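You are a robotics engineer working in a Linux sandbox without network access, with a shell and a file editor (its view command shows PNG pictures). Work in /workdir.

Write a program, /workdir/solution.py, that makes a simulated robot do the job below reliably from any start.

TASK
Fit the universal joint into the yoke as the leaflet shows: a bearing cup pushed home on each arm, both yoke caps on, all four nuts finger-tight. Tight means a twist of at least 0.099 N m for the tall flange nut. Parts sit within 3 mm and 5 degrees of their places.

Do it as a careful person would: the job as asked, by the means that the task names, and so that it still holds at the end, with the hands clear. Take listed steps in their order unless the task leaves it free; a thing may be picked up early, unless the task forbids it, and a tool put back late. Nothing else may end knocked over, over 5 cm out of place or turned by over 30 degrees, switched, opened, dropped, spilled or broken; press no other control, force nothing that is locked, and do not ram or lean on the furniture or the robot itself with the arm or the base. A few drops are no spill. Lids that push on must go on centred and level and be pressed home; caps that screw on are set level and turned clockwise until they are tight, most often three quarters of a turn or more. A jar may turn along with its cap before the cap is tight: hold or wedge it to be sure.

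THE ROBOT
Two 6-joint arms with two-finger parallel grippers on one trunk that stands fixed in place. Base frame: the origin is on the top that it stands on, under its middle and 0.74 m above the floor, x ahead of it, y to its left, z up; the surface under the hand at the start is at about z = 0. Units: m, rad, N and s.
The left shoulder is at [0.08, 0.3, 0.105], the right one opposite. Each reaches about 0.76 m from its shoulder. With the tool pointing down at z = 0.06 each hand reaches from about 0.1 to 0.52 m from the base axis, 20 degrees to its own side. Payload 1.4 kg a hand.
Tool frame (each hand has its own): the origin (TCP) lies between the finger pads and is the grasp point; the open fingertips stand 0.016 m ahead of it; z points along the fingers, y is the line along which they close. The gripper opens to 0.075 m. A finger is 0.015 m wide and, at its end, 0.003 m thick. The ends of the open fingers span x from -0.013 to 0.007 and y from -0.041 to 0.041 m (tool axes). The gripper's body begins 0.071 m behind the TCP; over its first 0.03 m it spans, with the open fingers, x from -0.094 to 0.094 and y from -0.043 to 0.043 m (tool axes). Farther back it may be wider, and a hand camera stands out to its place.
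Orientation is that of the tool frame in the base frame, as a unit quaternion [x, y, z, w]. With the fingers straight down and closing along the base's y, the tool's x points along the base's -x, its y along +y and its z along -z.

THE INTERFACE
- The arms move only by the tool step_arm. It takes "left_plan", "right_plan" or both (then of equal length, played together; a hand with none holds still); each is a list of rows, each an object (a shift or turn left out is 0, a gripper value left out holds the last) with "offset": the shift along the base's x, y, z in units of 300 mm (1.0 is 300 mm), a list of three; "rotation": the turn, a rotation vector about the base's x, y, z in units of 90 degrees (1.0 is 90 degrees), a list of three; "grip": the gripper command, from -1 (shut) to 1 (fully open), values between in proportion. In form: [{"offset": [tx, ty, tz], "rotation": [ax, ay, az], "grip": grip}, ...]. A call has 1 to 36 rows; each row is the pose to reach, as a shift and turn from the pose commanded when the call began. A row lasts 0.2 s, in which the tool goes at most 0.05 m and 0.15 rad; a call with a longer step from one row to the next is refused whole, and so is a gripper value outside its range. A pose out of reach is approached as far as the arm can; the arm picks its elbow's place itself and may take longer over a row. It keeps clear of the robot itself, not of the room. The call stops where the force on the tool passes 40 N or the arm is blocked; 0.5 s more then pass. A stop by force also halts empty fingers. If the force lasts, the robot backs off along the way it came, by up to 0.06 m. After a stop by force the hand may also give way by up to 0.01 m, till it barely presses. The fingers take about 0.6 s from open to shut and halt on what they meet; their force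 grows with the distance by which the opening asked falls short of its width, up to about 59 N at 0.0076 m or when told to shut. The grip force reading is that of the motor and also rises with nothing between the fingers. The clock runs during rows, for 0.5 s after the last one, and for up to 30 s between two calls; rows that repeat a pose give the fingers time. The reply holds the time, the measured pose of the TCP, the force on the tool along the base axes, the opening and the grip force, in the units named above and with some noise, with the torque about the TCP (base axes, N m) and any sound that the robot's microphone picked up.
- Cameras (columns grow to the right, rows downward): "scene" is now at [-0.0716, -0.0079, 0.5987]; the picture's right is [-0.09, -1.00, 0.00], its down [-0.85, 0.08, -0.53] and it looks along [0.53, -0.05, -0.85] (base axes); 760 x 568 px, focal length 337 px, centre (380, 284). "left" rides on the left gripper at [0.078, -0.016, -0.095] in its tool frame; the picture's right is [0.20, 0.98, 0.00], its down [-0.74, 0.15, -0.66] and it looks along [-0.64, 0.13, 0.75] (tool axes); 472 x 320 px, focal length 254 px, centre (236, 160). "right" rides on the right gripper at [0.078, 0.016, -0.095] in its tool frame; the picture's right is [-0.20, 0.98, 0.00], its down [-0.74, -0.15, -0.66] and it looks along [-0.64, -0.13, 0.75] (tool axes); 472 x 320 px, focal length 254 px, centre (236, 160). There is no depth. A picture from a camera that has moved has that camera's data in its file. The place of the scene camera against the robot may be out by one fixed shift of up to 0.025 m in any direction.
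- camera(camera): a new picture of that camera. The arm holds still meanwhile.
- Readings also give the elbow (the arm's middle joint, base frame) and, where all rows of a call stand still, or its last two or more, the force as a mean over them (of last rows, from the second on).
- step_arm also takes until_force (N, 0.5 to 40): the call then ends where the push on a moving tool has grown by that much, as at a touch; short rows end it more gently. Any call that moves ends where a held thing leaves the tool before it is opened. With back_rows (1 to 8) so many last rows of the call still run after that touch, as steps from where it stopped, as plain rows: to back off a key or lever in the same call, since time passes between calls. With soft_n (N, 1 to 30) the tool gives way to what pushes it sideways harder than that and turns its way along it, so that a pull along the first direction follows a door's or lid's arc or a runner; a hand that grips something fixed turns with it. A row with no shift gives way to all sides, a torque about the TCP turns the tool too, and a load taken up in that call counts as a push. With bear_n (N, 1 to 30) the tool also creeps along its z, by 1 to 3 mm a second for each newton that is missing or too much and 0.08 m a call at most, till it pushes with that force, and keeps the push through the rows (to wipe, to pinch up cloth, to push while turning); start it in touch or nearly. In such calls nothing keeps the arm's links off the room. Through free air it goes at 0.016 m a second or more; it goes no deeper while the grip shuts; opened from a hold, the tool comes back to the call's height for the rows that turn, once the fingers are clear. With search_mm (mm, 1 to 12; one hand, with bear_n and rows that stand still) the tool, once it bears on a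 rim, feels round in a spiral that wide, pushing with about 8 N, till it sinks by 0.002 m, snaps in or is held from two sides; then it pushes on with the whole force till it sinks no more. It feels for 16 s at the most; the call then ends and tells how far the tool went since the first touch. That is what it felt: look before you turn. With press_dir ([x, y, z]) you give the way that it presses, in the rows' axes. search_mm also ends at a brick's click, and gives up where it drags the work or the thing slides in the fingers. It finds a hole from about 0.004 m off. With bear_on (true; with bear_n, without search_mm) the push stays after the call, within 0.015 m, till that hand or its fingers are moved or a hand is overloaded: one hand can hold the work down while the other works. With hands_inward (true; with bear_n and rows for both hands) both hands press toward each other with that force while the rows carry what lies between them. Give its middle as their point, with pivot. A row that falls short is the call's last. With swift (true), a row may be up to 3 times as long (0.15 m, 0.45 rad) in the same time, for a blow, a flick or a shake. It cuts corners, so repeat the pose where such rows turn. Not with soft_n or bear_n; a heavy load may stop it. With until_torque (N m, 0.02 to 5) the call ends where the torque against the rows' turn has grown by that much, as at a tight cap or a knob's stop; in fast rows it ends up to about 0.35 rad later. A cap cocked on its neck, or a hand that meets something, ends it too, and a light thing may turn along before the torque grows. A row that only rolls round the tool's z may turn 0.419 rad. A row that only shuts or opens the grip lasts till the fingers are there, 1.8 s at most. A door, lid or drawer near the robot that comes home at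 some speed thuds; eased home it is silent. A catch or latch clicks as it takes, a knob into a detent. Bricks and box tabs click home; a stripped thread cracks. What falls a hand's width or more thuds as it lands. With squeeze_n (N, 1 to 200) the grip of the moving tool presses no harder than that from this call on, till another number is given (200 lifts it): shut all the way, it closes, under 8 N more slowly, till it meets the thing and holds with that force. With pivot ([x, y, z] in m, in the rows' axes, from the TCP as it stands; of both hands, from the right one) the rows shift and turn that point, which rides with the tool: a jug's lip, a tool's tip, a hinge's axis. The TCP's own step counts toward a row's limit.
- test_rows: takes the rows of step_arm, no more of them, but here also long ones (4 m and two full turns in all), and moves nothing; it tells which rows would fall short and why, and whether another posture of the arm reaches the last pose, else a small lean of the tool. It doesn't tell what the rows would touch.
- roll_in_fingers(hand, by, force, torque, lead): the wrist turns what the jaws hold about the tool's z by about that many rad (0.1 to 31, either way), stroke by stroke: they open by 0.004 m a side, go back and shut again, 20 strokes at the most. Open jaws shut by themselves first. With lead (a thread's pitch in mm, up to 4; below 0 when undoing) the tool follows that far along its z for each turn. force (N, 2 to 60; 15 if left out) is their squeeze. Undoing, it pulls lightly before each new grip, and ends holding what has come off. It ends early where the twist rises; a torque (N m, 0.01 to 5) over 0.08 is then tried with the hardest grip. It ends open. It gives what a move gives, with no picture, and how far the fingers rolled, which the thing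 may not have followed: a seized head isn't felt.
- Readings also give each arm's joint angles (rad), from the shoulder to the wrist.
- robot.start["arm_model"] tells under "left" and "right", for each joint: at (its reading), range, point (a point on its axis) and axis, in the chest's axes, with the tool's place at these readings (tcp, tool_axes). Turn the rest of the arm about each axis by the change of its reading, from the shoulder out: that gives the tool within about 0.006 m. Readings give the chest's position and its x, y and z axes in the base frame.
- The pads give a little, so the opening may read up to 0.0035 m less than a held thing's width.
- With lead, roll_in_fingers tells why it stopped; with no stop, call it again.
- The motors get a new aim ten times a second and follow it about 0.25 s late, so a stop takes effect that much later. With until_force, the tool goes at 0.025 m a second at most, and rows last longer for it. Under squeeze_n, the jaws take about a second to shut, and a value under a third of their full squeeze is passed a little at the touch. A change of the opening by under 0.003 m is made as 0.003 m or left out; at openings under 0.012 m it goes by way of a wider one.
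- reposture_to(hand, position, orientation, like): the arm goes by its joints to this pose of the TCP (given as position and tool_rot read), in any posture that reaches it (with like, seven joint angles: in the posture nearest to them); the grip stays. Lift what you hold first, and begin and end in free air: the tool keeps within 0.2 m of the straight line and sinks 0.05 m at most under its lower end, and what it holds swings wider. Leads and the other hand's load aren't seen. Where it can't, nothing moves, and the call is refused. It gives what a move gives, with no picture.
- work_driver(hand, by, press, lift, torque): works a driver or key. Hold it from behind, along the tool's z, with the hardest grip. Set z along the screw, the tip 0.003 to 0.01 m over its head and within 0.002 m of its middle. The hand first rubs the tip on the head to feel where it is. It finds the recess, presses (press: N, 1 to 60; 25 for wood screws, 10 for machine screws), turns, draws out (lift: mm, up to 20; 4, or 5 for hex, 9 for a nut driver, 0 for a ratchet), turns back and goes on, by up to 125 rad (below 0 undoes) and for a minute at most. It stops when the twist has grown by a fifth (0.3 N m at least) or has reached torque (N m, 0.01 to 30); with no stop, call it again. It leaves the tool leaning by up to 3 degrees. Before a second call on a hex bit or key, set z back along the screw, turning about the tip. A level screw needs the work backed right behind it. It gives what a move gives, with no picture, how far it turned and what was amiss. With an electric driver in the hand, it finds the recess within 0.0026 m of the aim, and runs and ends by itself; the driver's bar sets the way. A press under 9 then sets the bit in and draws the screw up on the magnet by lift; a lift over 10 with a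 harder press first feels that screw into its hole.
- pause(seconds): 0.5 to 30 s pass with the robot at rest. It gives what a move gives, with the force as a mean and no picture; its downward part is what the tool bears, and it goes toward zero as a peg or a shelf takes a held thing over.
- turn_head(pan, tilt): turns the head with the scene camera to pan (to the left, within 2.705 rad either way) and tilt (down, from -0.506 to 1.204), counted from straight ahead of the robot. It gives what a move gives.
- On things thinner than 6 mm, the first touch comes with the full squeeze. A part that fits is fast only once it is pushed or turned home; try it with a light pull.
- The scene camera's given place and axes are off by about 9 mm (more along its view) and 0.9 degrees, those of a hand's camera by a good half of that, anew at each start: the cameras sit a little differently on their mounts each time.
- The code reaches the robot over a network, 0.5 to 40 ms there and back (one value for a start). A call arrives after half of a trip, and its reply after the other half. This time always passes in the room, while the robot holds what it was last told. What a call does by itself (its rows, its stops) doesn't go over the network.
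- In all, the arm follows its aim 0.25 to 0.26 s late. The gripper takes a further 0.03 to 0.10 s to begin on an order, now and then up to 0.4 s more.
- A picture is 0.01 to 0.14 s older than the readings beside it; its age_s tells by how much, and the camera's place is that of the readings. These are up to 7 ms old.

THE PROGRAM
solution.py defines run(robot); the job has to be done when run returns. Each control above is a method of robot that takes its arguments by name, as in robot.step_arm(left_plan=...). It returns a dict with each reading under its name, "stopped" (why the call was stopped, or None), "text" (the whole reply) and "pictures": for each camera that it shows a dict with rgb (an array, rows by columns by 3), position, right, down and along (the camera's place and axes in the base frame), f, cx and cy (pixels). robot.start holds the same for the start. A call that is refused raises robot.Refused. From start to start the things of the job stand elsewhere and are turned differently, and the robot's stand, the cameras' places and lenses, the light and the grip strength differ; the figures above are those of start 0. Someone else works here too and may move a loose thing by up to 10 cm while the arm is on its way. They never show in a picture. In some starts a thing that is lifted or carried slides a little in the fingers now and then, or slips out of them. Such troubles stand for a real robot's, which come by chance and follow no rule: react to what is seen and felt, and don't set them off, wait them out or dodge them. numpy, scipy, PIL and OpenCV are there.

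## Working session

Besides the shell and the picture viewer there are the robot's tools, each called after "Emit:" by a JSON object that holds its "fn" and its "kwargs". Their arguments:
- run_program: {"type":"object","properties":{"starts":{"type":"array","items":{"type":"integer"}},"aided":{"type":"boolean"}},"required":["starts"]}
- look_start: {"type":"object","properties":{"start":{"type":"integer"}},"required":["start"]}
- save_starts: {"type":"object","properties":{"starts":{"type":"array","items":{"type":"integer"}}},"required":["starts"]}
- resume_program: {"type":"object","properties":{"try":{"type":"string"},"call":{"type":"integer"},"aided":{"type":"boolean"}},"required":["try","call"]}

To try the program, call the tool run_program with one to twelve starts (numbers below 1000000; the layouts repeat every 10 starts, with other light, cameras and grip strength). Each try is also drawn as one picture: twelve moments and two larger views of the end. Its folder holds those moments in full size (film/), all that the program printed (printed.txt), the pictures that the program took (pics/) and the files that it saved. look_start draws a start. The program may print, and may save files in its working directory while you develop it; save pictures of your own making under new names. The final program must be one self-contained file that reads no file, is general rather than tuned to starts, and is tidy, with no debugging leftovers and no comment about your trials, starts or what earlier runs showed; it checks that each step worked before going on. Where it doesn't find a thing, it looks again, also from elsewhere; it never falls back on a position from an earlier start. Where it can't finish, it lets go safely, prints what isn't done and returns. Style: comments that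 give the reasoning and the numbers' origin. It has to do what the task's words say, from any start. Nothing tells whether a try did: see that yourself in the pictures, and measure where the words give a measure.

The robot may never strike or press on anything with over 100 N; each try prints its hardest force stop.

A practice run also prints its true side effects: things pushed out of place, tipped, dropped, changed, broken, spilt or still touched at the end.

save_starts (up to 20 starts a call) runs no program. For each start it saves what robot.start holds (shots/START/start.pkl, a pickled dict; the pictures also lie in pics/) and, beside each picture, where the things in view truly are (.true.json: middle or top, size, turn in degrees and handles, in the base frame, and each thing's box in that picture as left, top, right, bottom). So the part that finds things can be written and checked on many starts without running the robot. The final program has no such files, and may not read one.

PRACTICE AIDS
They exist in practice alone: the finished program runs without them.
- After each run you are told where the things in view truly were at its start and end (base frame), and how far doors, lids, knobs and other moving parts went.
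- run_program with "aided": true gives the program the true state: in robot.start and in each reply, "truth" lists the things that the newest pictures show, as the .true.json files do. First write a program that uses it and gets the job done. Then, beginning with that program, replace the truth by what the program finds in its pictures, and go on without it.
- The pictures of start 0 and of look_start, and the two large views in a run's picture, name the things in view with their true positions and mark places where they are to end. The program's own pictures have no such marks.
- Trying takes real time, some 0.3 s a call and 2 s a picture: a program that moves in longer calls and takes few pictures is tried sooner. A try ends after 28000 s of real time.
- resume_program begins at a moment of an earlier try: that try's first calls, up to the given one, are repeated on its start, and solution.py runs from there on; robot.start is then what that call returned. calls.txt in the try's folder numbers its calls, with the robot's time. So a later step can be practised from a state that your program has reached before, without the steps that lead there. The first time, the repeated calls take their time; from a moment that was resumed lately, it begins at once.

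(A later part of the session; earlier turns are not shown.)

```bash
cd /workdir && cat src/arm.py; cat src/dbg.py; cat tools/x.sh
```

```text
# ---------------------------------------------------------------- arms

MOVING = [0, 1, 3, 4, 5, 6]     # the third of the seven joints listed is a dummy
UPRIGHT = np.array([0, 0, 0, 0, math.pi / 2, 0])    # the joints' readings with the arm straight up
LIMIT_BERTH = 0.05              # rad kept from a joint's end: the arm's aim lies about that far off
SPRINGS = np.array([350, 350, 350, 11, 13, 8.0])    # N m a joint gives per rad that it lags
OPENING = 0.075


class Trouble(Exception):
    """A step did not go as planned."""


class NoRoom(Trouble):
    """A step was not begun, since no pose for it keeps clear of all things."""


class DeadEnd(Exception):
    """Trying again would not help."""


def chained(points, axes, angles):
    """How each link of a chain moves when its joints turn by these angles."""
    cross, angles = np.cross(np.eye(3), axes[:, None]), np.asarray(angles)[..., None, None]
    turns = np.eye(3) + np.sin(angles) * cross + (1 - np.cos(angles)) * (cross @ cross)
    moves = np.zeros(turns.shape[:-2] + (4, 4))
    moves[..., :3, :3], moves[..., 3, 3] = turns, 1
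    moves[..., :3, 3] = points - (turns @ points[..., None])[..., 0]
    for k in range(1, len(axes)):
        moves[..., k, :, :] = moves[..., k - 1, :, :] @ moves[..., k, :, :]
    return moves


class Chain:
    """An arm's geometry, from the robot's own description. All methods take many postures at once.

    Angles count from the upright arm. That lies in one plane, and its last two axes meet in the wrist.
    """

    AXES = np.array([EZ, EY, EY, EY, EX, EZ])

    def __init__(self, model, chest):
        points, axes = np.array(model["point"])[MOVING] + chest, unit(np.array(model["axis"])[MOVING])
        moves = chained(points, axes, UPRIGHT - np.array(model["at"])[MOVING])
        self.signs = np.sign(((moves[:, :3, :3] @ axes[..., None])[..., 0] * self.AXES).sum(1))
        self.limits = np.sort(self.angles(np.array(model["range"]).T), axis=0)
        self.limits[0, 2] = 0.35        # at 0.24 rad the arm is straight, and small moves take the elbow far
        self.base = points[0] * [1, 1, 0]
        self.points = (np.array([carry(*pair) for pair in zip(moves, points)]) - self.base) * [1, 0, 1]
        self.points[4:] = self.points[5, 0], 0, self.points[4, 2]
        self.tip = pose((carry(moves[5], np.add(model["tcp"], chest)) - self.base) * [1, 0, 1])

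    def angles(self, readings):
        return (np.asarray(readings)[..., MOVING] - UPRIGHT) * self.signs

    def hinges(self, joints):
        """A point of each joint's axis, the axes, and the tool's pose."""
        moves = chained(self.points, self.AXES, joints)
        moves[..., :3, 3] += self.base
        turns = moves[..., :3, :3]
        return ((turns @ self.points[..., None])[..., 0] + moves[..., :3, 3], (turns @ self.AXES[..., None])[..., 0],
                moves[..., 5, :, :] @ self.tip)

    def tool(self, joints):
        return self.hinges(joints)[2]

    def planar(self):
        """Shoulder, upper arm, forearm and wrist link as complex numbers z + ix: a pitch multiplies them."""
        flat = self.points[1:5, 2] + 1j * self.points[1:5, 0]
        return flat[0], np.diff(flat)

    def levers(self, joints):
        """The moment of a unit weight at the wrist about each joint."""
        outward = (self.planar()[1] * np.exp(1j * np.cumsum(joints[..., 1:4], axis=-1))).imag
        levers = np.zeros(joints.shape)
        levers[..., 1:4] = np.cumsum(outward[..., ::-1], axis=-1)[..., ::-1]
        return levers

    def solve(self, places):
        """Joints for these tool poses, with the elbow up; NaN where the arm is too short."""
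        places = np.asarray(places)
        axes = places[..., :3, :3]
        wrist = places[..., :3, 3] + axes @ (self.points[5] - self.tip[:3, 3]) - self.base
        bearing = np.arctan2(wrist[..., 1], wrist[..., 0])
        cos, sin = np.cos(bearing), np.sin(bearing)
        normal = cos[..., None] * axes[..., 1, :] - sin[..., None] * axes[..., 0, :]    # the plane's, in tool axes
        pitch = np.arctan2(cos * axes[..., 0, 2] + sin * axes[..., 1, 2], axes[..., 2, 2])
        root, (upper, fore, last) = self.planar()
        span = wrist[..., 2] + 1j * np.hypot(wrist[..., 0], wrist[..., 1]) - root - last * np.exp(1j * pitch)
        with np.errstate(invalid="ignore"):
            elbow = np.arccos((abs(span) ** 2 - abs(upper) ** 2 - abs(fore) ** 2) / (2 * abs(upper * fore)))
            elbow -= np.angle(fore / upper)
            shoulder = np.angle(span / (upper + fore * np.exp(1j * elbow)))
            return np.stack([bearing, shoulder, elbow, wrap(pitch - shoulder - elbow),
                             -np.arcsin(normal[..., 2]), np.arctan2(normal[..., 0], normal[..., 1])], -1)


class Link:
    """The robot, and its newest readings."""

    def __init__(self, robot):
        self.robot, self.now = robot, dict(robot.start)

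    def do(self, control, **arguments):
        try:
            reply = getattr(self.robot, control)(**arguments)
        except self.robot.Refused as refusal:
            raise Trouble(f"{control} was refused: {refusal}") from None
        self.now.update(reply)
        return reply


class Hand:
    """One arm with its gripper and camera. Poses in and out are true ones, not the motors' readings."""

    def __init__(self, link, side):
        self.link, self.side = link, side
        self.chain = Chain(link.now["arm_model"][side], np.array(link.now["chest position"]))
        self.told_base = self.chain.base
        self.errors = np.zeros(12)      # each joint's offset, and its sag for each metre of lever
        self.play = np.zeros(6)         # what the last sighting showed beyond that, in the joints
        self.calibrated = False
        self.bench_tint = None
        self.grip, self.aim = 1.0, self.motors
        self.home = self.motors         # where it waits; at the start it stands clear of everything
        picture = Picture(link.now["pictures"][side])
        self.told_mount = inverse(self.read) @ picture.told
        self.mount, self.mount_share = self.told_mount, 0.6
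        self.find_fingers(picture)

    def reading(self, name):
        return self.link.now[f"{self.side}_{name}"]

    @property
    def width(self):
        return self.reading("grip_width")

    @property
    def read(self):
        return pose(self.reading("position") + self.chain.base - self.told_base,
                    Rotation.from_quat(self.reading("tool_rot")).as_matrix())

    @property
    def motors(self):
        """The tool's pose is read more finely than the joints, so the joints are reckoned from it."""
        rough, fine = self.chain.angles(self.reading("joint angles")), self.chain.solve(self.read)
        return fine if np.abs(fine - rough).max() < 0.05 else rough

    def bend(self, joints, errors=None):
        errors = self.errors if errors is None else errors
        return errors[:6] + errors[6:12] * self.chain.levers(joints)

    def from_motors(self, motors):
        return motors + self.bend(motors) + self.play

    def to_motors(self, joints):
        return joints - self.play - self.bend(joints - self.errors[:6])

    @property
    def joints(self):
        return self.from_motors(self.motors)

    @property
    def place(self):
        return self.chain.tool(self.joints)

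    def margin(self, joints):
        """How far the motors stay from their limits; far below 0 where there is no posture."""
        with np.errstate(invalid="ignore"):
            motors = self.to_motors(joints)
        room = np.minimum(motors - self.chain.limits[0], self.chain.limits[1] - motors).min(-1)
        return np.nan_to_num(room, nan=-9.0)

    # ---- seeing

    def fingers(self):
        return [(FINGERS[side], pose(side * self.width / 2 * EY)) for side in (1, -1)]

    def find_fingers(self, picture):
        """The fingers are in every picture: where they show tells how the camera truly sits."""
        picture = picture.seen_from(self.told_mount)
        starts = [pose(self.told_mount[:3, 2] * depth * MM) for depth in range(-12, 13, 4)]
        for _, start in picture.search(self.fingers(), starts, 26, level=False)[:4]:
            match = picture.fit(self.fingers(), start, np.eye(4), belief(4, 0.3), reaches=(6, 4, 3, 2, 2))
            if match.share > self.mount_share:
                self.mount, self.mount_share = inverse(match.place) @ self.told_mount, match.share

    def look(self, mend_mount=False):
        picture = Picture(self.link.do("camera", camera=self.side)["pictures"][self.side], self.bench_tint)
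        if mend_mount:
            self.find_fingers(picture)
        self.bench_tint = picture.bench_tint
        picture.motors, picture.tool = self.motors, self.place
        picture.camera = picture.tool @ self.mount
        picture.in_front = [(shape, inverse(self.mount) @ T) for shape, T in self.fingers()]
        return picture

    def calibrate(self, target, sightings, known=None):
        """Fit the joints' errors and the base's place to sightings of a known pose.

        Each sighting is (motors, that pose in the camera's frame). Gives how far each is then off.
        A hand that is known already tells where the trunk stands.
        """
        motors, seen = (np.array(column) for column in zip(*sightings))
        self.chain.base = self.told_base + (known.chain.base - known.told_base if known else 0)
        # Offsets of a few degrees, sag of about one, a camera known to a millimetre, and the
        # scene camera's error, which all places on the bench have in common.
        spreads = np.r_[np.full(12, 3 * DEG), np.full(3, 0.7 * MM), np.full(3, 0.3 * DEG), np.full(2, 0.003 if known else 0.015)]

        def misses(scaled):
            x = scaled * spreads
            places = self.chain.tool(motors + self.bend(motors, x)) @ nudged(self.mount, x[12:18]) @ seen
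            shifts = places[:, :3, 3] + np.r_[x[18:], 0] - target[:3, 3]
            turns = turn_vector(places[:, :3, :3] @ target[:3, :3].T)
            return np.r_[shifts.ravel() / (0.6 * MM), turns.ravel() / (0.3 * DEG), scaled]

        fitted = least_squares(misses, np.zeros(20), loss="soft_l1", f_scale=2)
        x = fitted.x * spreads
        self.errors, self.play, self.chain.base = x[:12], np.zeros(6), self.chain.base + np.r_[x[18:], 0]
        return np.linalg.norm(fitted.fun[:3 * len(motors)].reshape(-1, 3), axis=1) * 0.6 * MM

    def correct(self, picture, true, seen):
        """A fixed thing at its true pose showed as if at another: the hand is off by the difference."""
        shift = true @ inverse(seen)
        picture.tool, picture.camera = shift @ picture.tool, shift @ picture.camera
        joints = self.chain.solve(picture.tool)
        if np.isfinite(joints).all():
            self.play = joints - picture.motors - self.bend(picture.motors)

    # ---- its own room

    def body(self, width):
        """The gripper, the wrist and the camera as balls in the tool's frame: x, y, z, radius."""
        camera, stalk = self.mount[:3, 3] - 0.009 * self.mount[:3, 2], np.array([-0.014, 0, -0.125])
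        groups = [(grid((-82, -44, -4), (-31, 0, 31), [-70]) * MM, 14),
                  (grid([-90], (-38, 0, 38), [-59]) * MM, 6.5),
                  (grid((-62, -30, -2), np.array([-1, 1]) * (width / 2 / MM + 14), [-60]) * MM, 13),
                  (grid([-44], [0], (-100, -135, -170, -205)) * MM, 36),
                  (np.linspace(stalk, camera, 4)[1:3], 11), ([camera], 20)]
        return np.vstack([np.c_[points, np.full(len(points), radius * MM)] for points, radius in groups])

    def balls(self, joints, width=OPENING):
        """For each posture the centres of the hand's balls, then 7 of the forearm, then 4 of the upper arm; and radii.

        The forearm runs 60 mm beside the elbow, and the housing of the wrist's motor stands out by 110 mm.
        """
        points, axes, tools = self.chain.hinges(np.reshape(joints, (-1, 6)))
        body, (_, shoulder, elbow, end, wrist, _) = self.body(width), points.swapaxes(0, 1)
        corner = elbow + 0.17 * (end - elbow) - 0.2 * np.cross(axes[:, 2], end - elbow)
        links = [*(wrist - out * axes[:, 4] for out in (0.04, 0.083)), *np.linspace(corner, end, 5), *np.linspace(shoulder, elbow, 6)[2:]]
        return (np.concatenate([carry_each(tools, body[:, :3]), np.stack(links, 1)], 1),
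                np.r_[body[:, 3], 0.032, 0.032, np.full(9, 0.043)])

    # ---- moving

    def aimed(self, pressing=True):
        return self.from_motors(self.aim) if pressing else self.joints

    def run(self, path, width=None, pressing=False, **options):
        """Send rows through these postures; gives why the move ended early, or None.

        Rows count from the arm's own aim, which lies a little off where it stands. In free air that
        lag is kept, so each move takes out the miss of the one before. While pressing it must not
        add up, so then the rows count from the posture that was last aimed at.
        """
        if width is not None:
            self.grip = float(np.clip(2 * width / OPENING - 1, -1, 1))
        stations = [self.aim if pressing else self.motors]
        for motors in self.to_motors(np.array(path)):       # a row may go 0.05 m and 0.15 rad at most
            step = gap(*self.chain.tool([stations[-1], motors]))
            turning = max(size(step[3:]), np.abs(motors - stations[-1])[[0, 5]].sum())
            count = 1 + int(max(size(step[:3]) / 0.044, turning / (0.4 if options.get("swift") else 0.14)))
            stations += list(np.linspace(stations[-1], motors, count + 1)[1:])
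        for first in range(0, len(stations) - 1, 36):
            here, *places = self.chain.tool(stations[first:first + 37])
            rows = [{"offset": (step[:3] / 0.3).tolist(), "rotation": (step[3:] / (math.pi / 2)).tolist(),
                     "grip": self.grip} for step in (gap(here, there).round(7) for there in places)]
            reply = self.link.do("step_arm", **{self.side + "_plan": rows}, **options)
            ending = reply["stopped"] or ("out of reach" if "out of reach" in reply["text"] else None)
            if ending:
                self.aim = self.motors
                return ending
        self.aim = stations[-1]
        return None

    def glide(self, *places, pace=0.012, rest=2, pressing=False, **options):
        """Go on straight lines through the poses, so far in a row, and rest for some rows."""
        poses, last = [], self.chain.tool(self.aimed(pressing))
        for place in places:
            step = gap(last, place)
            count = max(1, math.ceil(size(step[:3]) / pace), math.ceil(size(step[3:]) / 0.135))
            poses += [nudged(last, step * (k + 1) / count) for k in range(count)]
            last = place
        path = self.chain.solve(poses)
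        if self.margin(path).min() < -0.02:
            raise Trouble("a straight move is out of reach")
        return self.run(list(path) + [path[-1]] * rest, pressing=pressing, **options)

    def roll(self, place):
        """Roll to a pose near by, the way round that the last joint allows, with the TCP on a straight line."""
        ends = np.array([self.joints, self.chain.solve(place)])
        tools = self.chain.tool(np.linspace(*ends, 2 + int(np.abs(ends[1] - ends[0])[[0, 5]].sum() / 0.33)))
        tools[:, :3, 3] = np.linspace(*tools[[0, -1], :3, 3], len(tools))
        return self.run([*self.chain.solve(tools[1:]), ends[1], ends[1]], swift=True)

    def open_to(self, width, **options):
        return self.run([self.aimed()], width, pressing=True, **options)

    def press(self, place, force, sway=np.zeros((2, 3)), pressing=True):
        """Go to a pose and press with the fingertips: aim beyond it by what each joint's spring needs for its share.

        On the way the hand goes round an ellipse with the two half-axes of sway, which swells and dies away.
        """
        joints = self.chain.solve(place)
        if self.margin(joints) < -0.02:
            return "out of reach"
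        points, axes, _ = self.chain.hinges(joints)
        aim = joints + np.cross(axes, carry(place, FINGER_SKIN[0] * EZ) - points) @ force / SPRINGS
        shares = np.linspace(0, 1, 21 if sway.any() else 6)[1:, None]
        offsets = np.c_[np.sin(5 * math.pi * shares), np.cos(5 * math.pi * shares)] @ sway * np.clip(5 * (1 - shares), 0, 1)
        swaying = np.nan_to_num(self.chain.solve([pose(offset) @ place for offset in offsets]) - joints)
        start = self.aimed(pressing)
        return self.run(list(start + np.minimum(1.3 * shares, 1) * (aim - start) + swaying) + [aim], pressing=pressing)


# ---- development only: logs, overlays, checkpoints
import time as _time, traceback as _tb, builtins as _bi
class _P(_pk.Pickler):
    def persistent_id(s,o):
        if o is s.robot: return ('robot',)
        if isinstance(o,type) and globals().get(o.__name__) is o and o.__module__==__name__: return ('g',o.__name__)
        if isinstance(o,(Shape,Kind)):
            for k in ('YOKE','SPIDER','CUP','CAP','NUT','CRADLE','LEAFLET','SPIDERS','CUPS','CAPS','NUTS'):
                if globals()[k] is o: return ('g',k)
            for k,v in FINGERS.items():
                if v is o: return ('f',k)
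class _U(_pk.Unpickler):
    def persistent_load(s,i): return s.robot if i[0]=='robot' else globals()[i[1]] if i[0]=='g' else FINGERS[i[1]]
CALLS=[0];_F=[None];_T0=_time.time();_cur=[None]
_out=open('log.txt','w')
def log(*a): _bi.print(f'[{CALLS[0]}]',*a,file=_out,flush=True)
def print(*a): log('PRINT',*a); _bi.print(*a)
def keep(f):
    import gzip
    f.link.rgb=f.link.shot=None; pl,f.planner=f.planner,None; pics=f.link.now.pop('pictures',None); cells=f.bench.cells; f.bench.cells=None; lay=f.bench.layers; f.bench.layers=None
    with gzip.open(f'ck_{CALLS[0]:04d}.pkl','wb') as o:
        p=_P(o);p.robot=f.link.robot;p.dump((CALLS[0],f))
    f.planner=pl; f.bench.cells=cells; f.bench.layers=lay
    if pics: f.link.now['pictures']=pics
def restore(path,robot):
    import gzip
    with gzip.open(path,'rb') as o:
        u=_U(o);u.robot=robot;CALLS[0],f=u.load()
    f.bench.cells=Bench(f.bench.yoke).cells; f.bench.refresh(); _F[0]=f; f.bench.__dict__.setdefault('swept',Bench(f.bench.yoke).swept)
    f.__dict__.setdefault('searched',[]); f.room.__dict__.setdefault('leeway',0.0); f.room.__dict__.setdefault('stoppages',[]); f.room.__dict__.setdefault('chance',np.random.default_rng(0))
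    for g in f.goals: g.__dict__.setdefault('rejected',None)
    if f.goals and not f.goals[0].thing: f.goals[0].rejected=next((t for t in f.bench.loose if t.place[2,3]>0.05),None)
    if not hasattr(f.bench,'firm'):
        f.bench.firm=[g.thing for g in f.goals if g.done and g.kind in (CAPS,NUTS)]
        for g in f.goals:
            if g.done and g.kind is CAPS: g.thing.place=g.seat
    return f
def _name(sh): return next((k for k in ('YOKE','SPIDER','CUP','CAP','NUT') if globals()[k] is sh),'fingers')
def _flush():
    c=_cur[0]
    if c is None: return
    n,pic,rgb,fits,tag=c; _cur[0]=None
    items=[(sh,pic.camera@T) for sh,(T,m) in fits.items()]
    im=draw(pic,items,2,rgb=rgb); cv2.putText(im,f'{n} {tag} '+' '.join(f'{_name(sh)[:3]}{m.share:.2f}' for sh,(T,m) in fits.items()),(3,20),0,0.8,(255,255,0),2)
    cv2.imwrite(f'd{n:04d}.jpg',im[:,:,::-1],[1,88])
_do=Link.do;_tag=['']
def _logged(self,control,**k):
    r=_do(self,control,**k);CALLS[0]+=1
    if control=='camera': self.shot=dict(r['pictures'][k['camera']]); self.rgb=self.shot['rgb']
    else:
        extra=[l for l in r['text'].split('\n') if l and not l.startswith(('left_','right_','chest','head','t:','left joints allow','right joints allow','stops so far'))]
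        if extra or r['stopped']: log('   ',control,r['stopped'],extra)
    return r
Link.do=_logged
_look=Hand.look
def _look2(self,*a,**k):
    _flush(); pic=_look(self,*a,**k); _cur[0]=(CALLS[0],pic,self.link.rgb,{},self.side[0]+' '+_tag[0])
    with open(f'p{CALLS[0]:04d}.pkl','wb') as o: _pk.dump(dict(side=self.side,camera=pic.camera,tool=pic.tool,mount=self.mount,width=self.width,tint=pic.bench_tint,truth=self.link.now.get('truth'),motors=pic.motors,shot={**self.link.shot,'rgb':cv2.imencode('.png',self.link.rgb)[1]}),o)
    return pic
Hand.look=_look2
_fit=Picture.fit
def _fit2(self,pieces,start,expected,*a,**k):
    m=_fit(self,pieces,start,expected,*a,**k); c=_cur[0]
    if c and c[1] is self and pieces[0][0] not in FINGERS.values():
        sh=pieces[0][0]
        if sh not in c[3] or m.share>c[3][sh][1].share: c[3][sh]=(inverse(self.camera)@m.place,m)
        if _tag[0] not in ('inspect','confirm') or sh is YOKE:
            e=AXIS if sh is YOKE else np.eye(4)
            if not(sh is YOKE and _tag[0]=='calibrate'): log(f'      fit {_name(sh)} {m.share:.2f} n{m.count}',g6(expected@e,m.place@e))
    return m
Picture.fit=_fit2
_LAY={0:(0.225,-0.12),1:(0.225,-0.12),2:(0.274,-0.095),3:(0.227,-0.193),4:(0.275,-0.045),5:(0.275,-0.045),7:(0.275,-0.045),8:(0.275,-0.045),6:(0.225,-0.195),9:(0.275,-0.145)}
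def _shift(f):
    y=f.bench.yoke[:2,3]; return np.r_[y-min(map(np.array,_LAY.values()),key=lambda p:size(p-y)),0]
def true_near(f,name,p):
    ts=[t for t in f.link.now.get('truth') or [] if t['name'].endswith(name)]
    if not ts: return ''
    t=min(ts,key=lambda t:size(t['centre']+_shift(f)-p))
    return f"truth {fmt((t['centre']+_shift(f)-p)*1e3,0)} y{t['yaw']} t{t['tilt']}"
def yo(T): return p6(inverse(_F[0].bench.yoke)@T)
def _d(x):
    if isinstance(x,Hand): return x.side
    if isinstance(x,Goal): return x.name
    if isinstance(x,Kind): return x.name
    if isinstance(x,Thing): return f'{x.kind.name}{p6(x.place)} '+true_near(_F[0],x.kind.name,x.place[:3,3])
    if isinstance(x,Choice): return f'Choice({x.cost:.1f} {x.hand and x.hand.side} w={x.width} short={x.short} '+(f'grasp{p6(x.grasp)}' if x.grasp is not None else '')+(f' place{p6(x.place)}' if x.place is not None else '')+')'
    if isinstance(x,np.ndarray): return p6(x) if x.shape==(4,4) else fmt(x*1e3) if x.size<=12 else 'array'
    if isinstance(x,float): return f'{x:.4f}'
    return '' if isinstance(x,(Picture,list)) or x is None else str(x)
def trace(cls,name,tag=False,after=None,before=None,args=True):
    old=getattr(cls,name)
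    def new(self,*a,**k):
        t=_time.process_time(); was=_tag[0]
        if before: before(self,*a)
        if tag: _tag[0]=name; log(f'> {name}',*map(_d,a),f't={_F[0].link.now["t"]} real={_time.time()-_T0:.0f}')
        try: r=old(self,*a,**k)
        finally: _tag[0]=was
        if not tag: log(f'   {name}',*(map(_d,a) if args else ()),'->',_d(r),f'({_time.process_time()-t:.1f}s)',after(self,r,*a) if after else '')
        elif after: log(f'< {name}',after(self,r,*a))
        return r
    setattr(cls,name,new)
def _state(h,*a): return f'at{p6(h.place)} w={h.width*1e3:.1f} g={h.reading("gripper_force")} F={h.reading("ft_force")} M={h.reading("torque")}'
def _map(f,*a): cv2.imwrite(f'm{CALLS[0]:04d}.png',mapimg(f.bench)[0:660,50:950,::-1]); return ''
for _n in ('pick','put','finish'): trace(Fitter,_n,True,before=lambda f,*a:keep(f))
for _n in ('shove','insert','put_down','push','screw','check','visit','rescan','park','achieve','line_up'): trace(Fitter,_n,True)
trace(Fitter,'work_in',True,after=lambda f,r,*a:_d(r))
trace(Fitter,'survey',True,after=lambda f,r:_map(f)+p6(f.bench.yoke)+' leaflet '+' '.join(p6(T) for _,T in f.bench.leaflet))
trace(Fitter,'inspect',True,after=_map);trace(Fitter,'confirm',True)
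trace(Fitter,'calibrate',True,after=lambda f,r,h:_map(f)+f'errors {fmt(h.errors/DEG)} base {fmt((h.chain.base-h.told_base)*1e3)} true {fmt(_shift(f)*1e3)} mount {g6(h.told_mount,h.mount)} {h.mount_share:.2f}')
trace(Bench,'identify');trace(Planner,'shove');trace(Planner,'put',args=False);trace(Fitter,'find')
_pp=Planner.pick
def _pp2(s,t,place=None):
    r=_pp(s,t,place)
    if place is None and t in s.room.bench.loose: log('   pick',_d(t),'->',_d(r))
    return r
Planner.pick=_pp2
def _merit(cls,name,fn):
    old=getattr(cls,name)
    def new(*a,**k):
        r=old(*a,**k); fn(r,*a); return r
    setattr(cls,name,new)
_merit(Bench,'locate',lambda r,*a:_tag[0]=='pick' and log(f'      locate merit {r[0]:.2f}'))
_merit(Picture,'shows_through',lambda r,pic,sh,T,others:log(f'      through {r:.2f} score {pic.slide(pic.template(single(sh),T,others),0)[0]:.2f} along {abs(unit((T-pic.camera)[:3,3])@_F[0].way_out):.2f}'))
trace(Fitter,'relocate',args=False,after=lambda f,r,pic,t,*a:true_near(f,t.kind.name,r[:3,3]))
def _rel(f,T): return fmt(((T-f.seat)[:3,3]@f.seat[:3,:3])*1e3)
trace(Fitter,'watch',args=False,after=lambda f,r:f'{"" if r.tied else "UNTIED "}held{g6(f.taken,f.held.place)} off seat{_rel(f,r.tool@f.held.place)} '+true_near(f,f.held.kind.name,(r.tool@f.held.place)[:3,3]))
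trace(Fitter,'measure',args=False,after=lambda f,r,*a:('' if r is None else f'off seat{_rel(f,r)} ')+true_near(f,f.goal.kind.name,(f.seat if r is None else r)[:3,3]))
trace(Hand,'glide',args=False,after=lambda h,r,*a:f'miss{g6(a[-1],h.place)} '+_state(h))
trace(Hand,'open_to',after=_state);trace(Hand,'press',args=False,after=lambda h,r,*a:f'{size(a[1]):.1f}N miss{g6(a[0],h.place)} '+_state(h))
trace(Room,'travel',args=False,after=lambda s,r,h,q,*a:f'{h.side} miss{g6(h.chain.tool(q),h.place)} q={fmt(h.joints/DEG,0)} '+_state(h))
_run0=Hand.run
def _run2(h,*a,**k):
    q=h.joints; r=_run0(h,*a,**k)
    if 'until_torque' in k: log(f'   turn {r} by {(h.joints[5]-q[5])/DEG:.0f}',_state(h))
    return r
Hand.run=_run2
_init=Fitter.__init__
def _init2(f,robot):
    if RESUME: f.__dict__.update(restore(RESUME,robot).__dict__); f.link.now.update(robot.start)
    else: _init(f,robot)
    _F[0]=f
Fitter.__init__=_init2
_achieve=Fitter.achieve
def _achieve2(f,g):
    if f.goals.index(g)>=UNTIL: raise Trouble('enough')
    _achieve(f,g)
Fitter.achieve=_achieve2
_run=run
def run(robot):
    try: _run(robot)
    except Exception: print(_tb.format_exc())
    _flush(); log('end t',_F[0].link.now['t'],f'real {_time.time()-_T0:.0f} cpu {_time.process_time():.0f}')
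#!/bin/bash
# x.sh [until] [checkpoint] -> development build ; x.sh final -> clean build
cd /workdir; M="src/geo.py src/parts.py src/vision.py src/kinds.py src/arm.py src/bench.py src/plan.py src/scout.py src/job.py"
if [ "$1" = final ]; then tools/mk.sh $M; exit; fi
echo -e "\nUNTIL=${1:-99};RESUME='${2:+/workdir/$2}'" > v/cfg.py
tools/mk.sh $M src/draw.py v/cfg.py src/dbg.py $3
```

```bash
cd /workdir && cat tools/sub.py; cat tools/t112.py; python3 tools/t112.py 50 52 | tail -20
```

```text
def sub(path,*pairs):
    s=open('/workdir/src/'+path+'.py').read()
    for a,b in pairs:
        assert s.count(a)==1,(path,a,s.count(a))
        s=s.replace(a,b)
    open('/workdir/src/'+path+'.py','w').write(s)
def between(path,start,end,new):
    s=open('/workdir/src/'+path+'.py').read(); assert s.count(start)==1,(start,s.count(start))
    a=s.index(start); b=s.index(end,a+1) if end else len(s)
    open('/workdir/src/'+path+'.py','w').write(s[:a]+new+s[b:])
import glob,re,sys,numpy as np
R=[]
for f in sorted(sum((glob.glob(f'/workdir/runs/0{r}_*/log.txt') for r in sys.argv[1:]),[])):
    tag=''
    for l in open(f):
        m=re.match(r'\[\d+\] > (\w+)',l)
        if m: tag=m[1]
        m=re.search(r'^\[(\d+)\]\s+travel .*miss\[([^]]*)\].*F=\[([^]]*)\]',l)
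        if m:
            v=np.array(m[2].split(),float); F=np.array(m[3].split(','),float); R.append((np.linalg.norm(v[:3]),np.linalg.norm(v[3:]),np.linalg.norm(F),f.split('/')[3],m[1],tag,v,F))
a=np.array([r[:3] for r in R]); print(len(a),np.percentile(a,[50,90,99,99.7],axis=0).round(1))
for r in sorted(R,key=lambda r:-r[0])[:22]: print('%.1f %.1f %.1f'%r[:3],*r[3:])
14.3 3.1 4.8 050_start108 115 pick [ -6.1 -11.4  -6.   -2.8   1.4  -0.1] [-2.8 -3.9  0.6]
13.2 0.6 2.2 050_start107 32 insert [-10.5   6.4   4.7   0.5  -0.2  -0.3] [ 0.3 -1.8 -1.3]
12.3 0.9 1.8 052_start127 32 insert [-9.4  7.3  3.1  0.5 -0.2 -0.7] [-0.6 -0.8 -1.5]
9.9 1.7 2.5 050_start108 56 insert [8.7 0.4 4.8 1.  1.1 0.8] [-0.9  0.4 -2.3]
8.6 1.5 2.0 052_start125 38 insert [-3.5  7.9 -0.3  1.2  0.9  0.2] [-1.3 -0.6 -1.4]
8.3 1.9 3.4 050_start111 49 insert [ 0.3  7.9 -2.6  1.3  1.1  0.8] [-0.6  1.  -3.2]
8.0 1.4 3.2 050_start104 32 insert [-2.7  5.6 -5.   0.9  1.1  0. ] [ 0.3 -2.5 -2. ]
7.6 2.0 17.2 050_start108 1324 insert [-1.3 -7.3  1.7 -1.6 -0.6 -1. ] [-2.8 -1.4 16.9]
7.3 0.5 3.9 052_start133 414 insert [ 3.7  6.2  0.9 -0.  -0.5 -0.1] [ 2.3 -2.8  1.4]
7.2 0.4 2.4 052_start124 1109 park [ 0.7  4.   5.9  0.3 -0.   0.3] [-1.8  1.5  0.3]
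7.0 1.3 10.7 050_start108 1576 screw [-0.4  0.6  7.   0.8 -1.   0.4] [-2.1 -2.1 10.3]
6.9 0.6 2.7 052_start125 87 put_down [ 3.8 -5.8  0.1 -0.3 -0.5  0.1] [-1.4 -2.2  0.7]
6.9 0.9 3.1 052_start125 339 visit [ 0.8  6.7 -1.4 -0.4  0.6 -0.6] [2.9 1.2 0.1]
6.9 0.5 1.3 052_start125 7 park [-2.3 -1.   6.4  0.4 -0.1 -0.2] [-0.4 -0.5  1.1]
6.7 0.9 0.6 052_start125 457 put_down [0.1 6.2 2.6 0.5 0.3 0.7] [0.4 0.  0.5]
6.6 0.9 4.9 052_start129 399 park [ 5.7  1.1  3.2 -0.4 -0.6  0.5] [-4.2  0.9 -2.3]
6.2 1.6 0.4 052_start124 31 insert [-1.2  5.5 -2.6  0.6  1.2  0.8] [-0.3  0.2 -0.1]
5.9 0.7 2.1 052_start124 1099 visit [-2.7 -5.2 -0.9 -0.3  0.1  0.6] [1.7 0.2 1.2]
5.9 1.3 5.5 052_start124 1191 park [ 0.8  5.8 -0.1  0.3 -0.6  1.1] [-5.2  0.4 -1.8]
5.8 0.8 5.3 052_start128 79 pick [-5.2 -2.2 -1.4 -0.4  0.7  0.2] [-4.  -3.5 -0.5]
```

```bash
cd /workdir && cat src/geo.py | head -60; cat src/kinds.py
```

```text
"""Fits a universal joint into its yoke: the spider, four bearing cups, two caps and four nuts.

The arms' readings are off by some millimetres and degrees, and the fits leave less than one. So the
work goes by sight. The edges of known shapes are fitted to the hands' pictures; the yoke, which is
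bolted down, is the mark from which each arm's errors are reckoned and against which a held part is
lined up. A map of the bench tells where parts may lie and where the arms have room.

Each step is chosen from what is in the hand and in the yoke, and is checked in a picture. Thus a part
that was moved, has slid or has fallen is simply found and taken anew.
"""
import copy
import itertools
import math

import cv2
import numpy as np
from scipy import ndimage
from scipy.optimize import least_squares
from scipy.sparse.csgraph import dijkstra
from scipy.spatial import ConvexHull
from scipy.spatial.transform import Rotation

MM = 0.001
DEG = math.pi / 180
EX, EY, EZ = np.eye(3)


# ---------------------------------------------------------------- poses (4 x 4)

def turn(vector):
    return Rotation.from_rotvec(np.array(vector, float)).as_matrix()


def turn_vector(matrix):
    return Rotation.from_matrix(matrix).as_rotvec()


def pose(place=(0, 0, 0), axes=None):
    T = np.eye(4)
    T[:3, 3] = place
    if axes is not None:
        T[:3, :3] = axes
    return T


def spin(vector):
    return pose(axes=turn(vector))


def lying_at(place, yaw):
    return pose(place, turn(yaw * EZ))


def inverse(T):
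    return pose(-T[:3, :3].T @ T[:3, 3], T[:3, :3].T)


def carry(T, points):
    return np.asarray(points, float) @ T[:3, :3].T + T[:3, 3]



# ---------------------------------------------------------------- how the parts lie and are held

SIGHT = np.array([-0.6, 0, 0.8])        # from a hand's camera to its fingertips, in the tool's axes


def hanging(yaw, pitch=0.0):
    """Axes of a tool that points down, its camera looking toward yaw; pitch leans the fingers that way."""
    return turn(yaw * EZ) @ turn(-pitch * EY) @ np.diag([-1.0, 1, -1])


def finger_points(width):
    one = FINGER_SKIN + width / 2 * EY
    return np.vstack([one, one * [1, -1, 1]])


class Grasps:
    """Poses of the tool in a part's frame, the part's width between the pads, and what speaks against each."""

    def __init__(self, entries):
        self.poses, self.widths, self.costs = (np.array(column, float) for column in zip(*entries))

    def tilted(self, angle):
        """The same with the part turned about the line between the pads."""
        return Grasps(zip([spin(angle * T[:3, 1]) @ T for T in self.poses], self.widths, self.costs))


def pinches(yaw, contacts, pitches=range(0, 360, 10), spots=((0, 12), (3.5, 12.6), (-3.5, 12.6))):
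    """Tool poses that put a spot of the pads, 3 to 4 mm inside their edge, on a point of the part."""
    return [pose(np.array(contact) * MM - axes @ (x, 0, z) * MM, axes) for contact in contacts for x, z in spots
            for axes in (hanging(yaw * DEG, pitch * DEG) for pitch in pitches)]


def on_pads(tool, first, last):
    """How many mm of a part's x axis, between two marks, lie well inside the pads."""
    x, _, z = carry(inverse(tool), np.outer(np.arange(first, last + 0.1, 0.2), EX) * MM).T / MM
    return 0.2 * np.sum((np.abs(x) < 6) & (z < 14.8))


def cup_grasps():
    """The pads touch a cup along a line, which has to be long enough even where the hand is a millimetre off.

    A cup that the camera sees end on shows poorly how it sits in the fingers.
    """
    for T in pinches(0, [(x, 0, 0) for x in (-6.3, -4.5, -2, 3)]):
        covered = on_pads(T, 1 - CUP_HALF, CUP_HALF - CUP_SEAL)
        if covered > 3.9:
            end_on = abs(T[0, :3] @ SIGHT) > math.cos(22 * DEG)
            yield T, 2 * CUP_RADIUS * MM, 6 / covered - 0.4 + 0.8 * end_on


def cap_grasps():
    """Across the bridge or a leg; or end to end, which leaves the fingers only 4 mm a side to spare.

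    A cap that the camera sees end on, or that is held far from its middle, shows poorly how it sits.
    """
    for x, z, cost in ((0, 6.3, 0.0), (19, 3, 0.15), (-19, 3, 0.15)):
        for T in pinches(0, [(x, 0, z)]):
            yield T, 16 * MM, cost + 1.2 * (T[0, :3] @ SIGHT) ** 8
    for T in pinches(90, [(0, 0, 0)]):
        yield T, 66 * MM, 0.8


def nut_grasps():
    """By two flats, or less well by two corners; 1.5 mm above the middle the tips stay off the flange.

    One that lies on its side can also be carried into the open by its two ends, and one on its head by the flange.
    """
    for yaw, width, cost in ((0, 13, 0.0), (90, 15, 1.0)):
        for T in pinches(yaw, [(0, 0, 1.5)]):
            yield T, width * MM, cost + 0.3 * (1 + T[2, 2])
    for side in (1, -1):
        for T in pinches(0, [(0, 0, 0)], range(0, 60, 10), [(0, 12), (4.5, 12.6), (-4.5, 12.6)]):
            yield spin(side * 90 * DEG * EX) @ T, NUT_HEIGHT * MM, 0.3
    for T in pinches(90, [(0, 0, -6)], (140, 150, 210, 220)):
        yield T, 16.4 * MM, 1.0


def spider_grasps():
    """Only a leaning pad's corner gets down to the hub between two arms.

    Held by an arm, it may droop. There the fingers have to stay off the shoulder, which is thicker up to 24 mm out.
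    """
    shoulder = grid((18, 22, 25.5), [0], (-4, 0, 4)) * MM
    for T in pinches(0, [(x, 0, 0) for x in (32.5, 34.5, 36.5)], spots=[(0, 11)]):
        covered = on_pads(T, 24, ARM_END - 1.6)
        if covered > 7 and FINGERS[1].distance(carry(inverse(T), shoulder) + 0.0015 * EY).min() > 0:
            yield T, 16 * MM, 20 / covered
    for pitch in (35, 40, 45):
        for T in pinches(45, [(-0.7, -0.7, 3)], [pitch], [(7, 15.8)]):
            yield T, 34 * MM, abs(pitch - 40) / 20


def pushes():
    """Poses of the shut fingers with their tips, and nothing else, against the plane x = 0 from behind."""
    skin = finger_points(0)
    for lean, azimuth, twist in grid((0, 20, 40, 55, 65, 80), range(0, 360, 30), range(0, 360, 30)) * DEG:
        axes = turn(azimuth * EX) @ hanging(0, math.pi / 2 - lean) @ turn(twist * EZ)
        points = skin @ axes.T
        foremost = points[:, 0] > points[:, 0].max() - 0.5 * MM
        if skin[foremost, 2].min() > 15 * MM:
            yield pose(-points[foremost].mean(0), axes)


def shoves():
    """Poses of the shut fingers with their tips over the origin and their lowest point on the plane z = 0."""
    for yaw, pitch, lean in grid(range(0, 360, 15), range(-40, 61, 10), range(-45, 46, 15)) * DEG:
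        tool = pose(axes=hanging(yaw, pitch) @ turn(lean * EX)) @ pose(-FINGER_SKIN[0] * EZ)
        yield pose(-carry(tool, finger_points(0))[:, 2].min() * EZ) @ tool


class Kind:
    """A kind of part. Each rest is (turn vector in degrees, height in mm, degrees of yaw after which it repeats).

    Put down leaning by one of the tilts, half of what would topple it, it still falls on the face meant.
    In the last rest it may be found turned about its own z by one of the rolls.
    """

    def __init__(self, name, count, shape, area, weight, symmetries, rests, tilts, grasps, rolls=()):
        self.name, self.count, self.shape = name, count, shape
        self.weight = weight            # N, from its volume in steel
        self.area = area * MM * MM      # what it covers of the bench
        self.tilts = [0.0] + [sign * tilt * DEG for tilt in tilts for sign in (1, -1)]
        self.symmetries, self.grasps = np.array(symmetries), Grasps(grasps)
        self.rests = [(pose(height * MM * EZ, turn(np.array(vector) * DEG)), period * DEG) for vector, height, period in rests]
        self.looks = self.rests + [(self.rests[-1][0] @ spin(roll * DEG * EZ), self.rests[-1][1]) for roll in rolls]

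    def at_rest(self, place):
        """The rest on the bare bench that is nearest to a pose."""
        options = [(rest, place @ symmetry) for rest, _ in self.rests for symmetry in self.symmetries]
        rest, place = max(options, key=lambda option: option[0][2, :3] @ option[1][2, :3])
        return lying_at(place[:3, 3] * [1, 1, 0], turn_vector(place[:3, :3] @ rest[:3, :3].T)[2]) @ rest


def turns_about(axis, count):
    return [spin(2 * math.pi * k / count * axis) for k in range(count)]


SPIDERS = Kind("spider", 1, SPIDER, 2800, 2.8, [a @ b for a in turns_about(EZ, 4) for b in turns_about(EX, 2)],
               [((0, 0, 0), 12, 90)], [], spider_grasps())
CUPS = Kind("cup", 4, CUP, 700, 0.5, turns_about(EX, 24),
            [((0, 0, 0), CUP_RADIUS, 360), ((0, -90, 0), CUP_HALF, 15), ((0, 90, 0), CUP_HALF, 15)], [17], cup_grasps())
CAPS = Kind("cap", 2, CAP, 1700, 1.0, turns_about(EZ, 2),
            [((0, 0, 0), CAP_HEIGHT / 2, 180), ((180, 0, 0), CAP_HEIGHT / 2, 180), ((90, 0, 0), 8, 360)], [20], cap_grasps())
NUTS = Kind("nut", 4, NUT, 280, 0.1, turns_about(EZ, 6),
            [((0, 0, 0), NUT_HEIGHT / 2, 60), ((180, 0, 0), NUT_HEIGHT / 2, 60), ((93, 0, 0), 7.3, 360)], [15, 28],
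            nut_grasps(), rolls=[-20, 20])
KINDS, PUSHES, SHOVES = (SPIDERS, CAPS, CUPS, NUTS), np.array(list(pushes())), np.array(list(shoves()))
```

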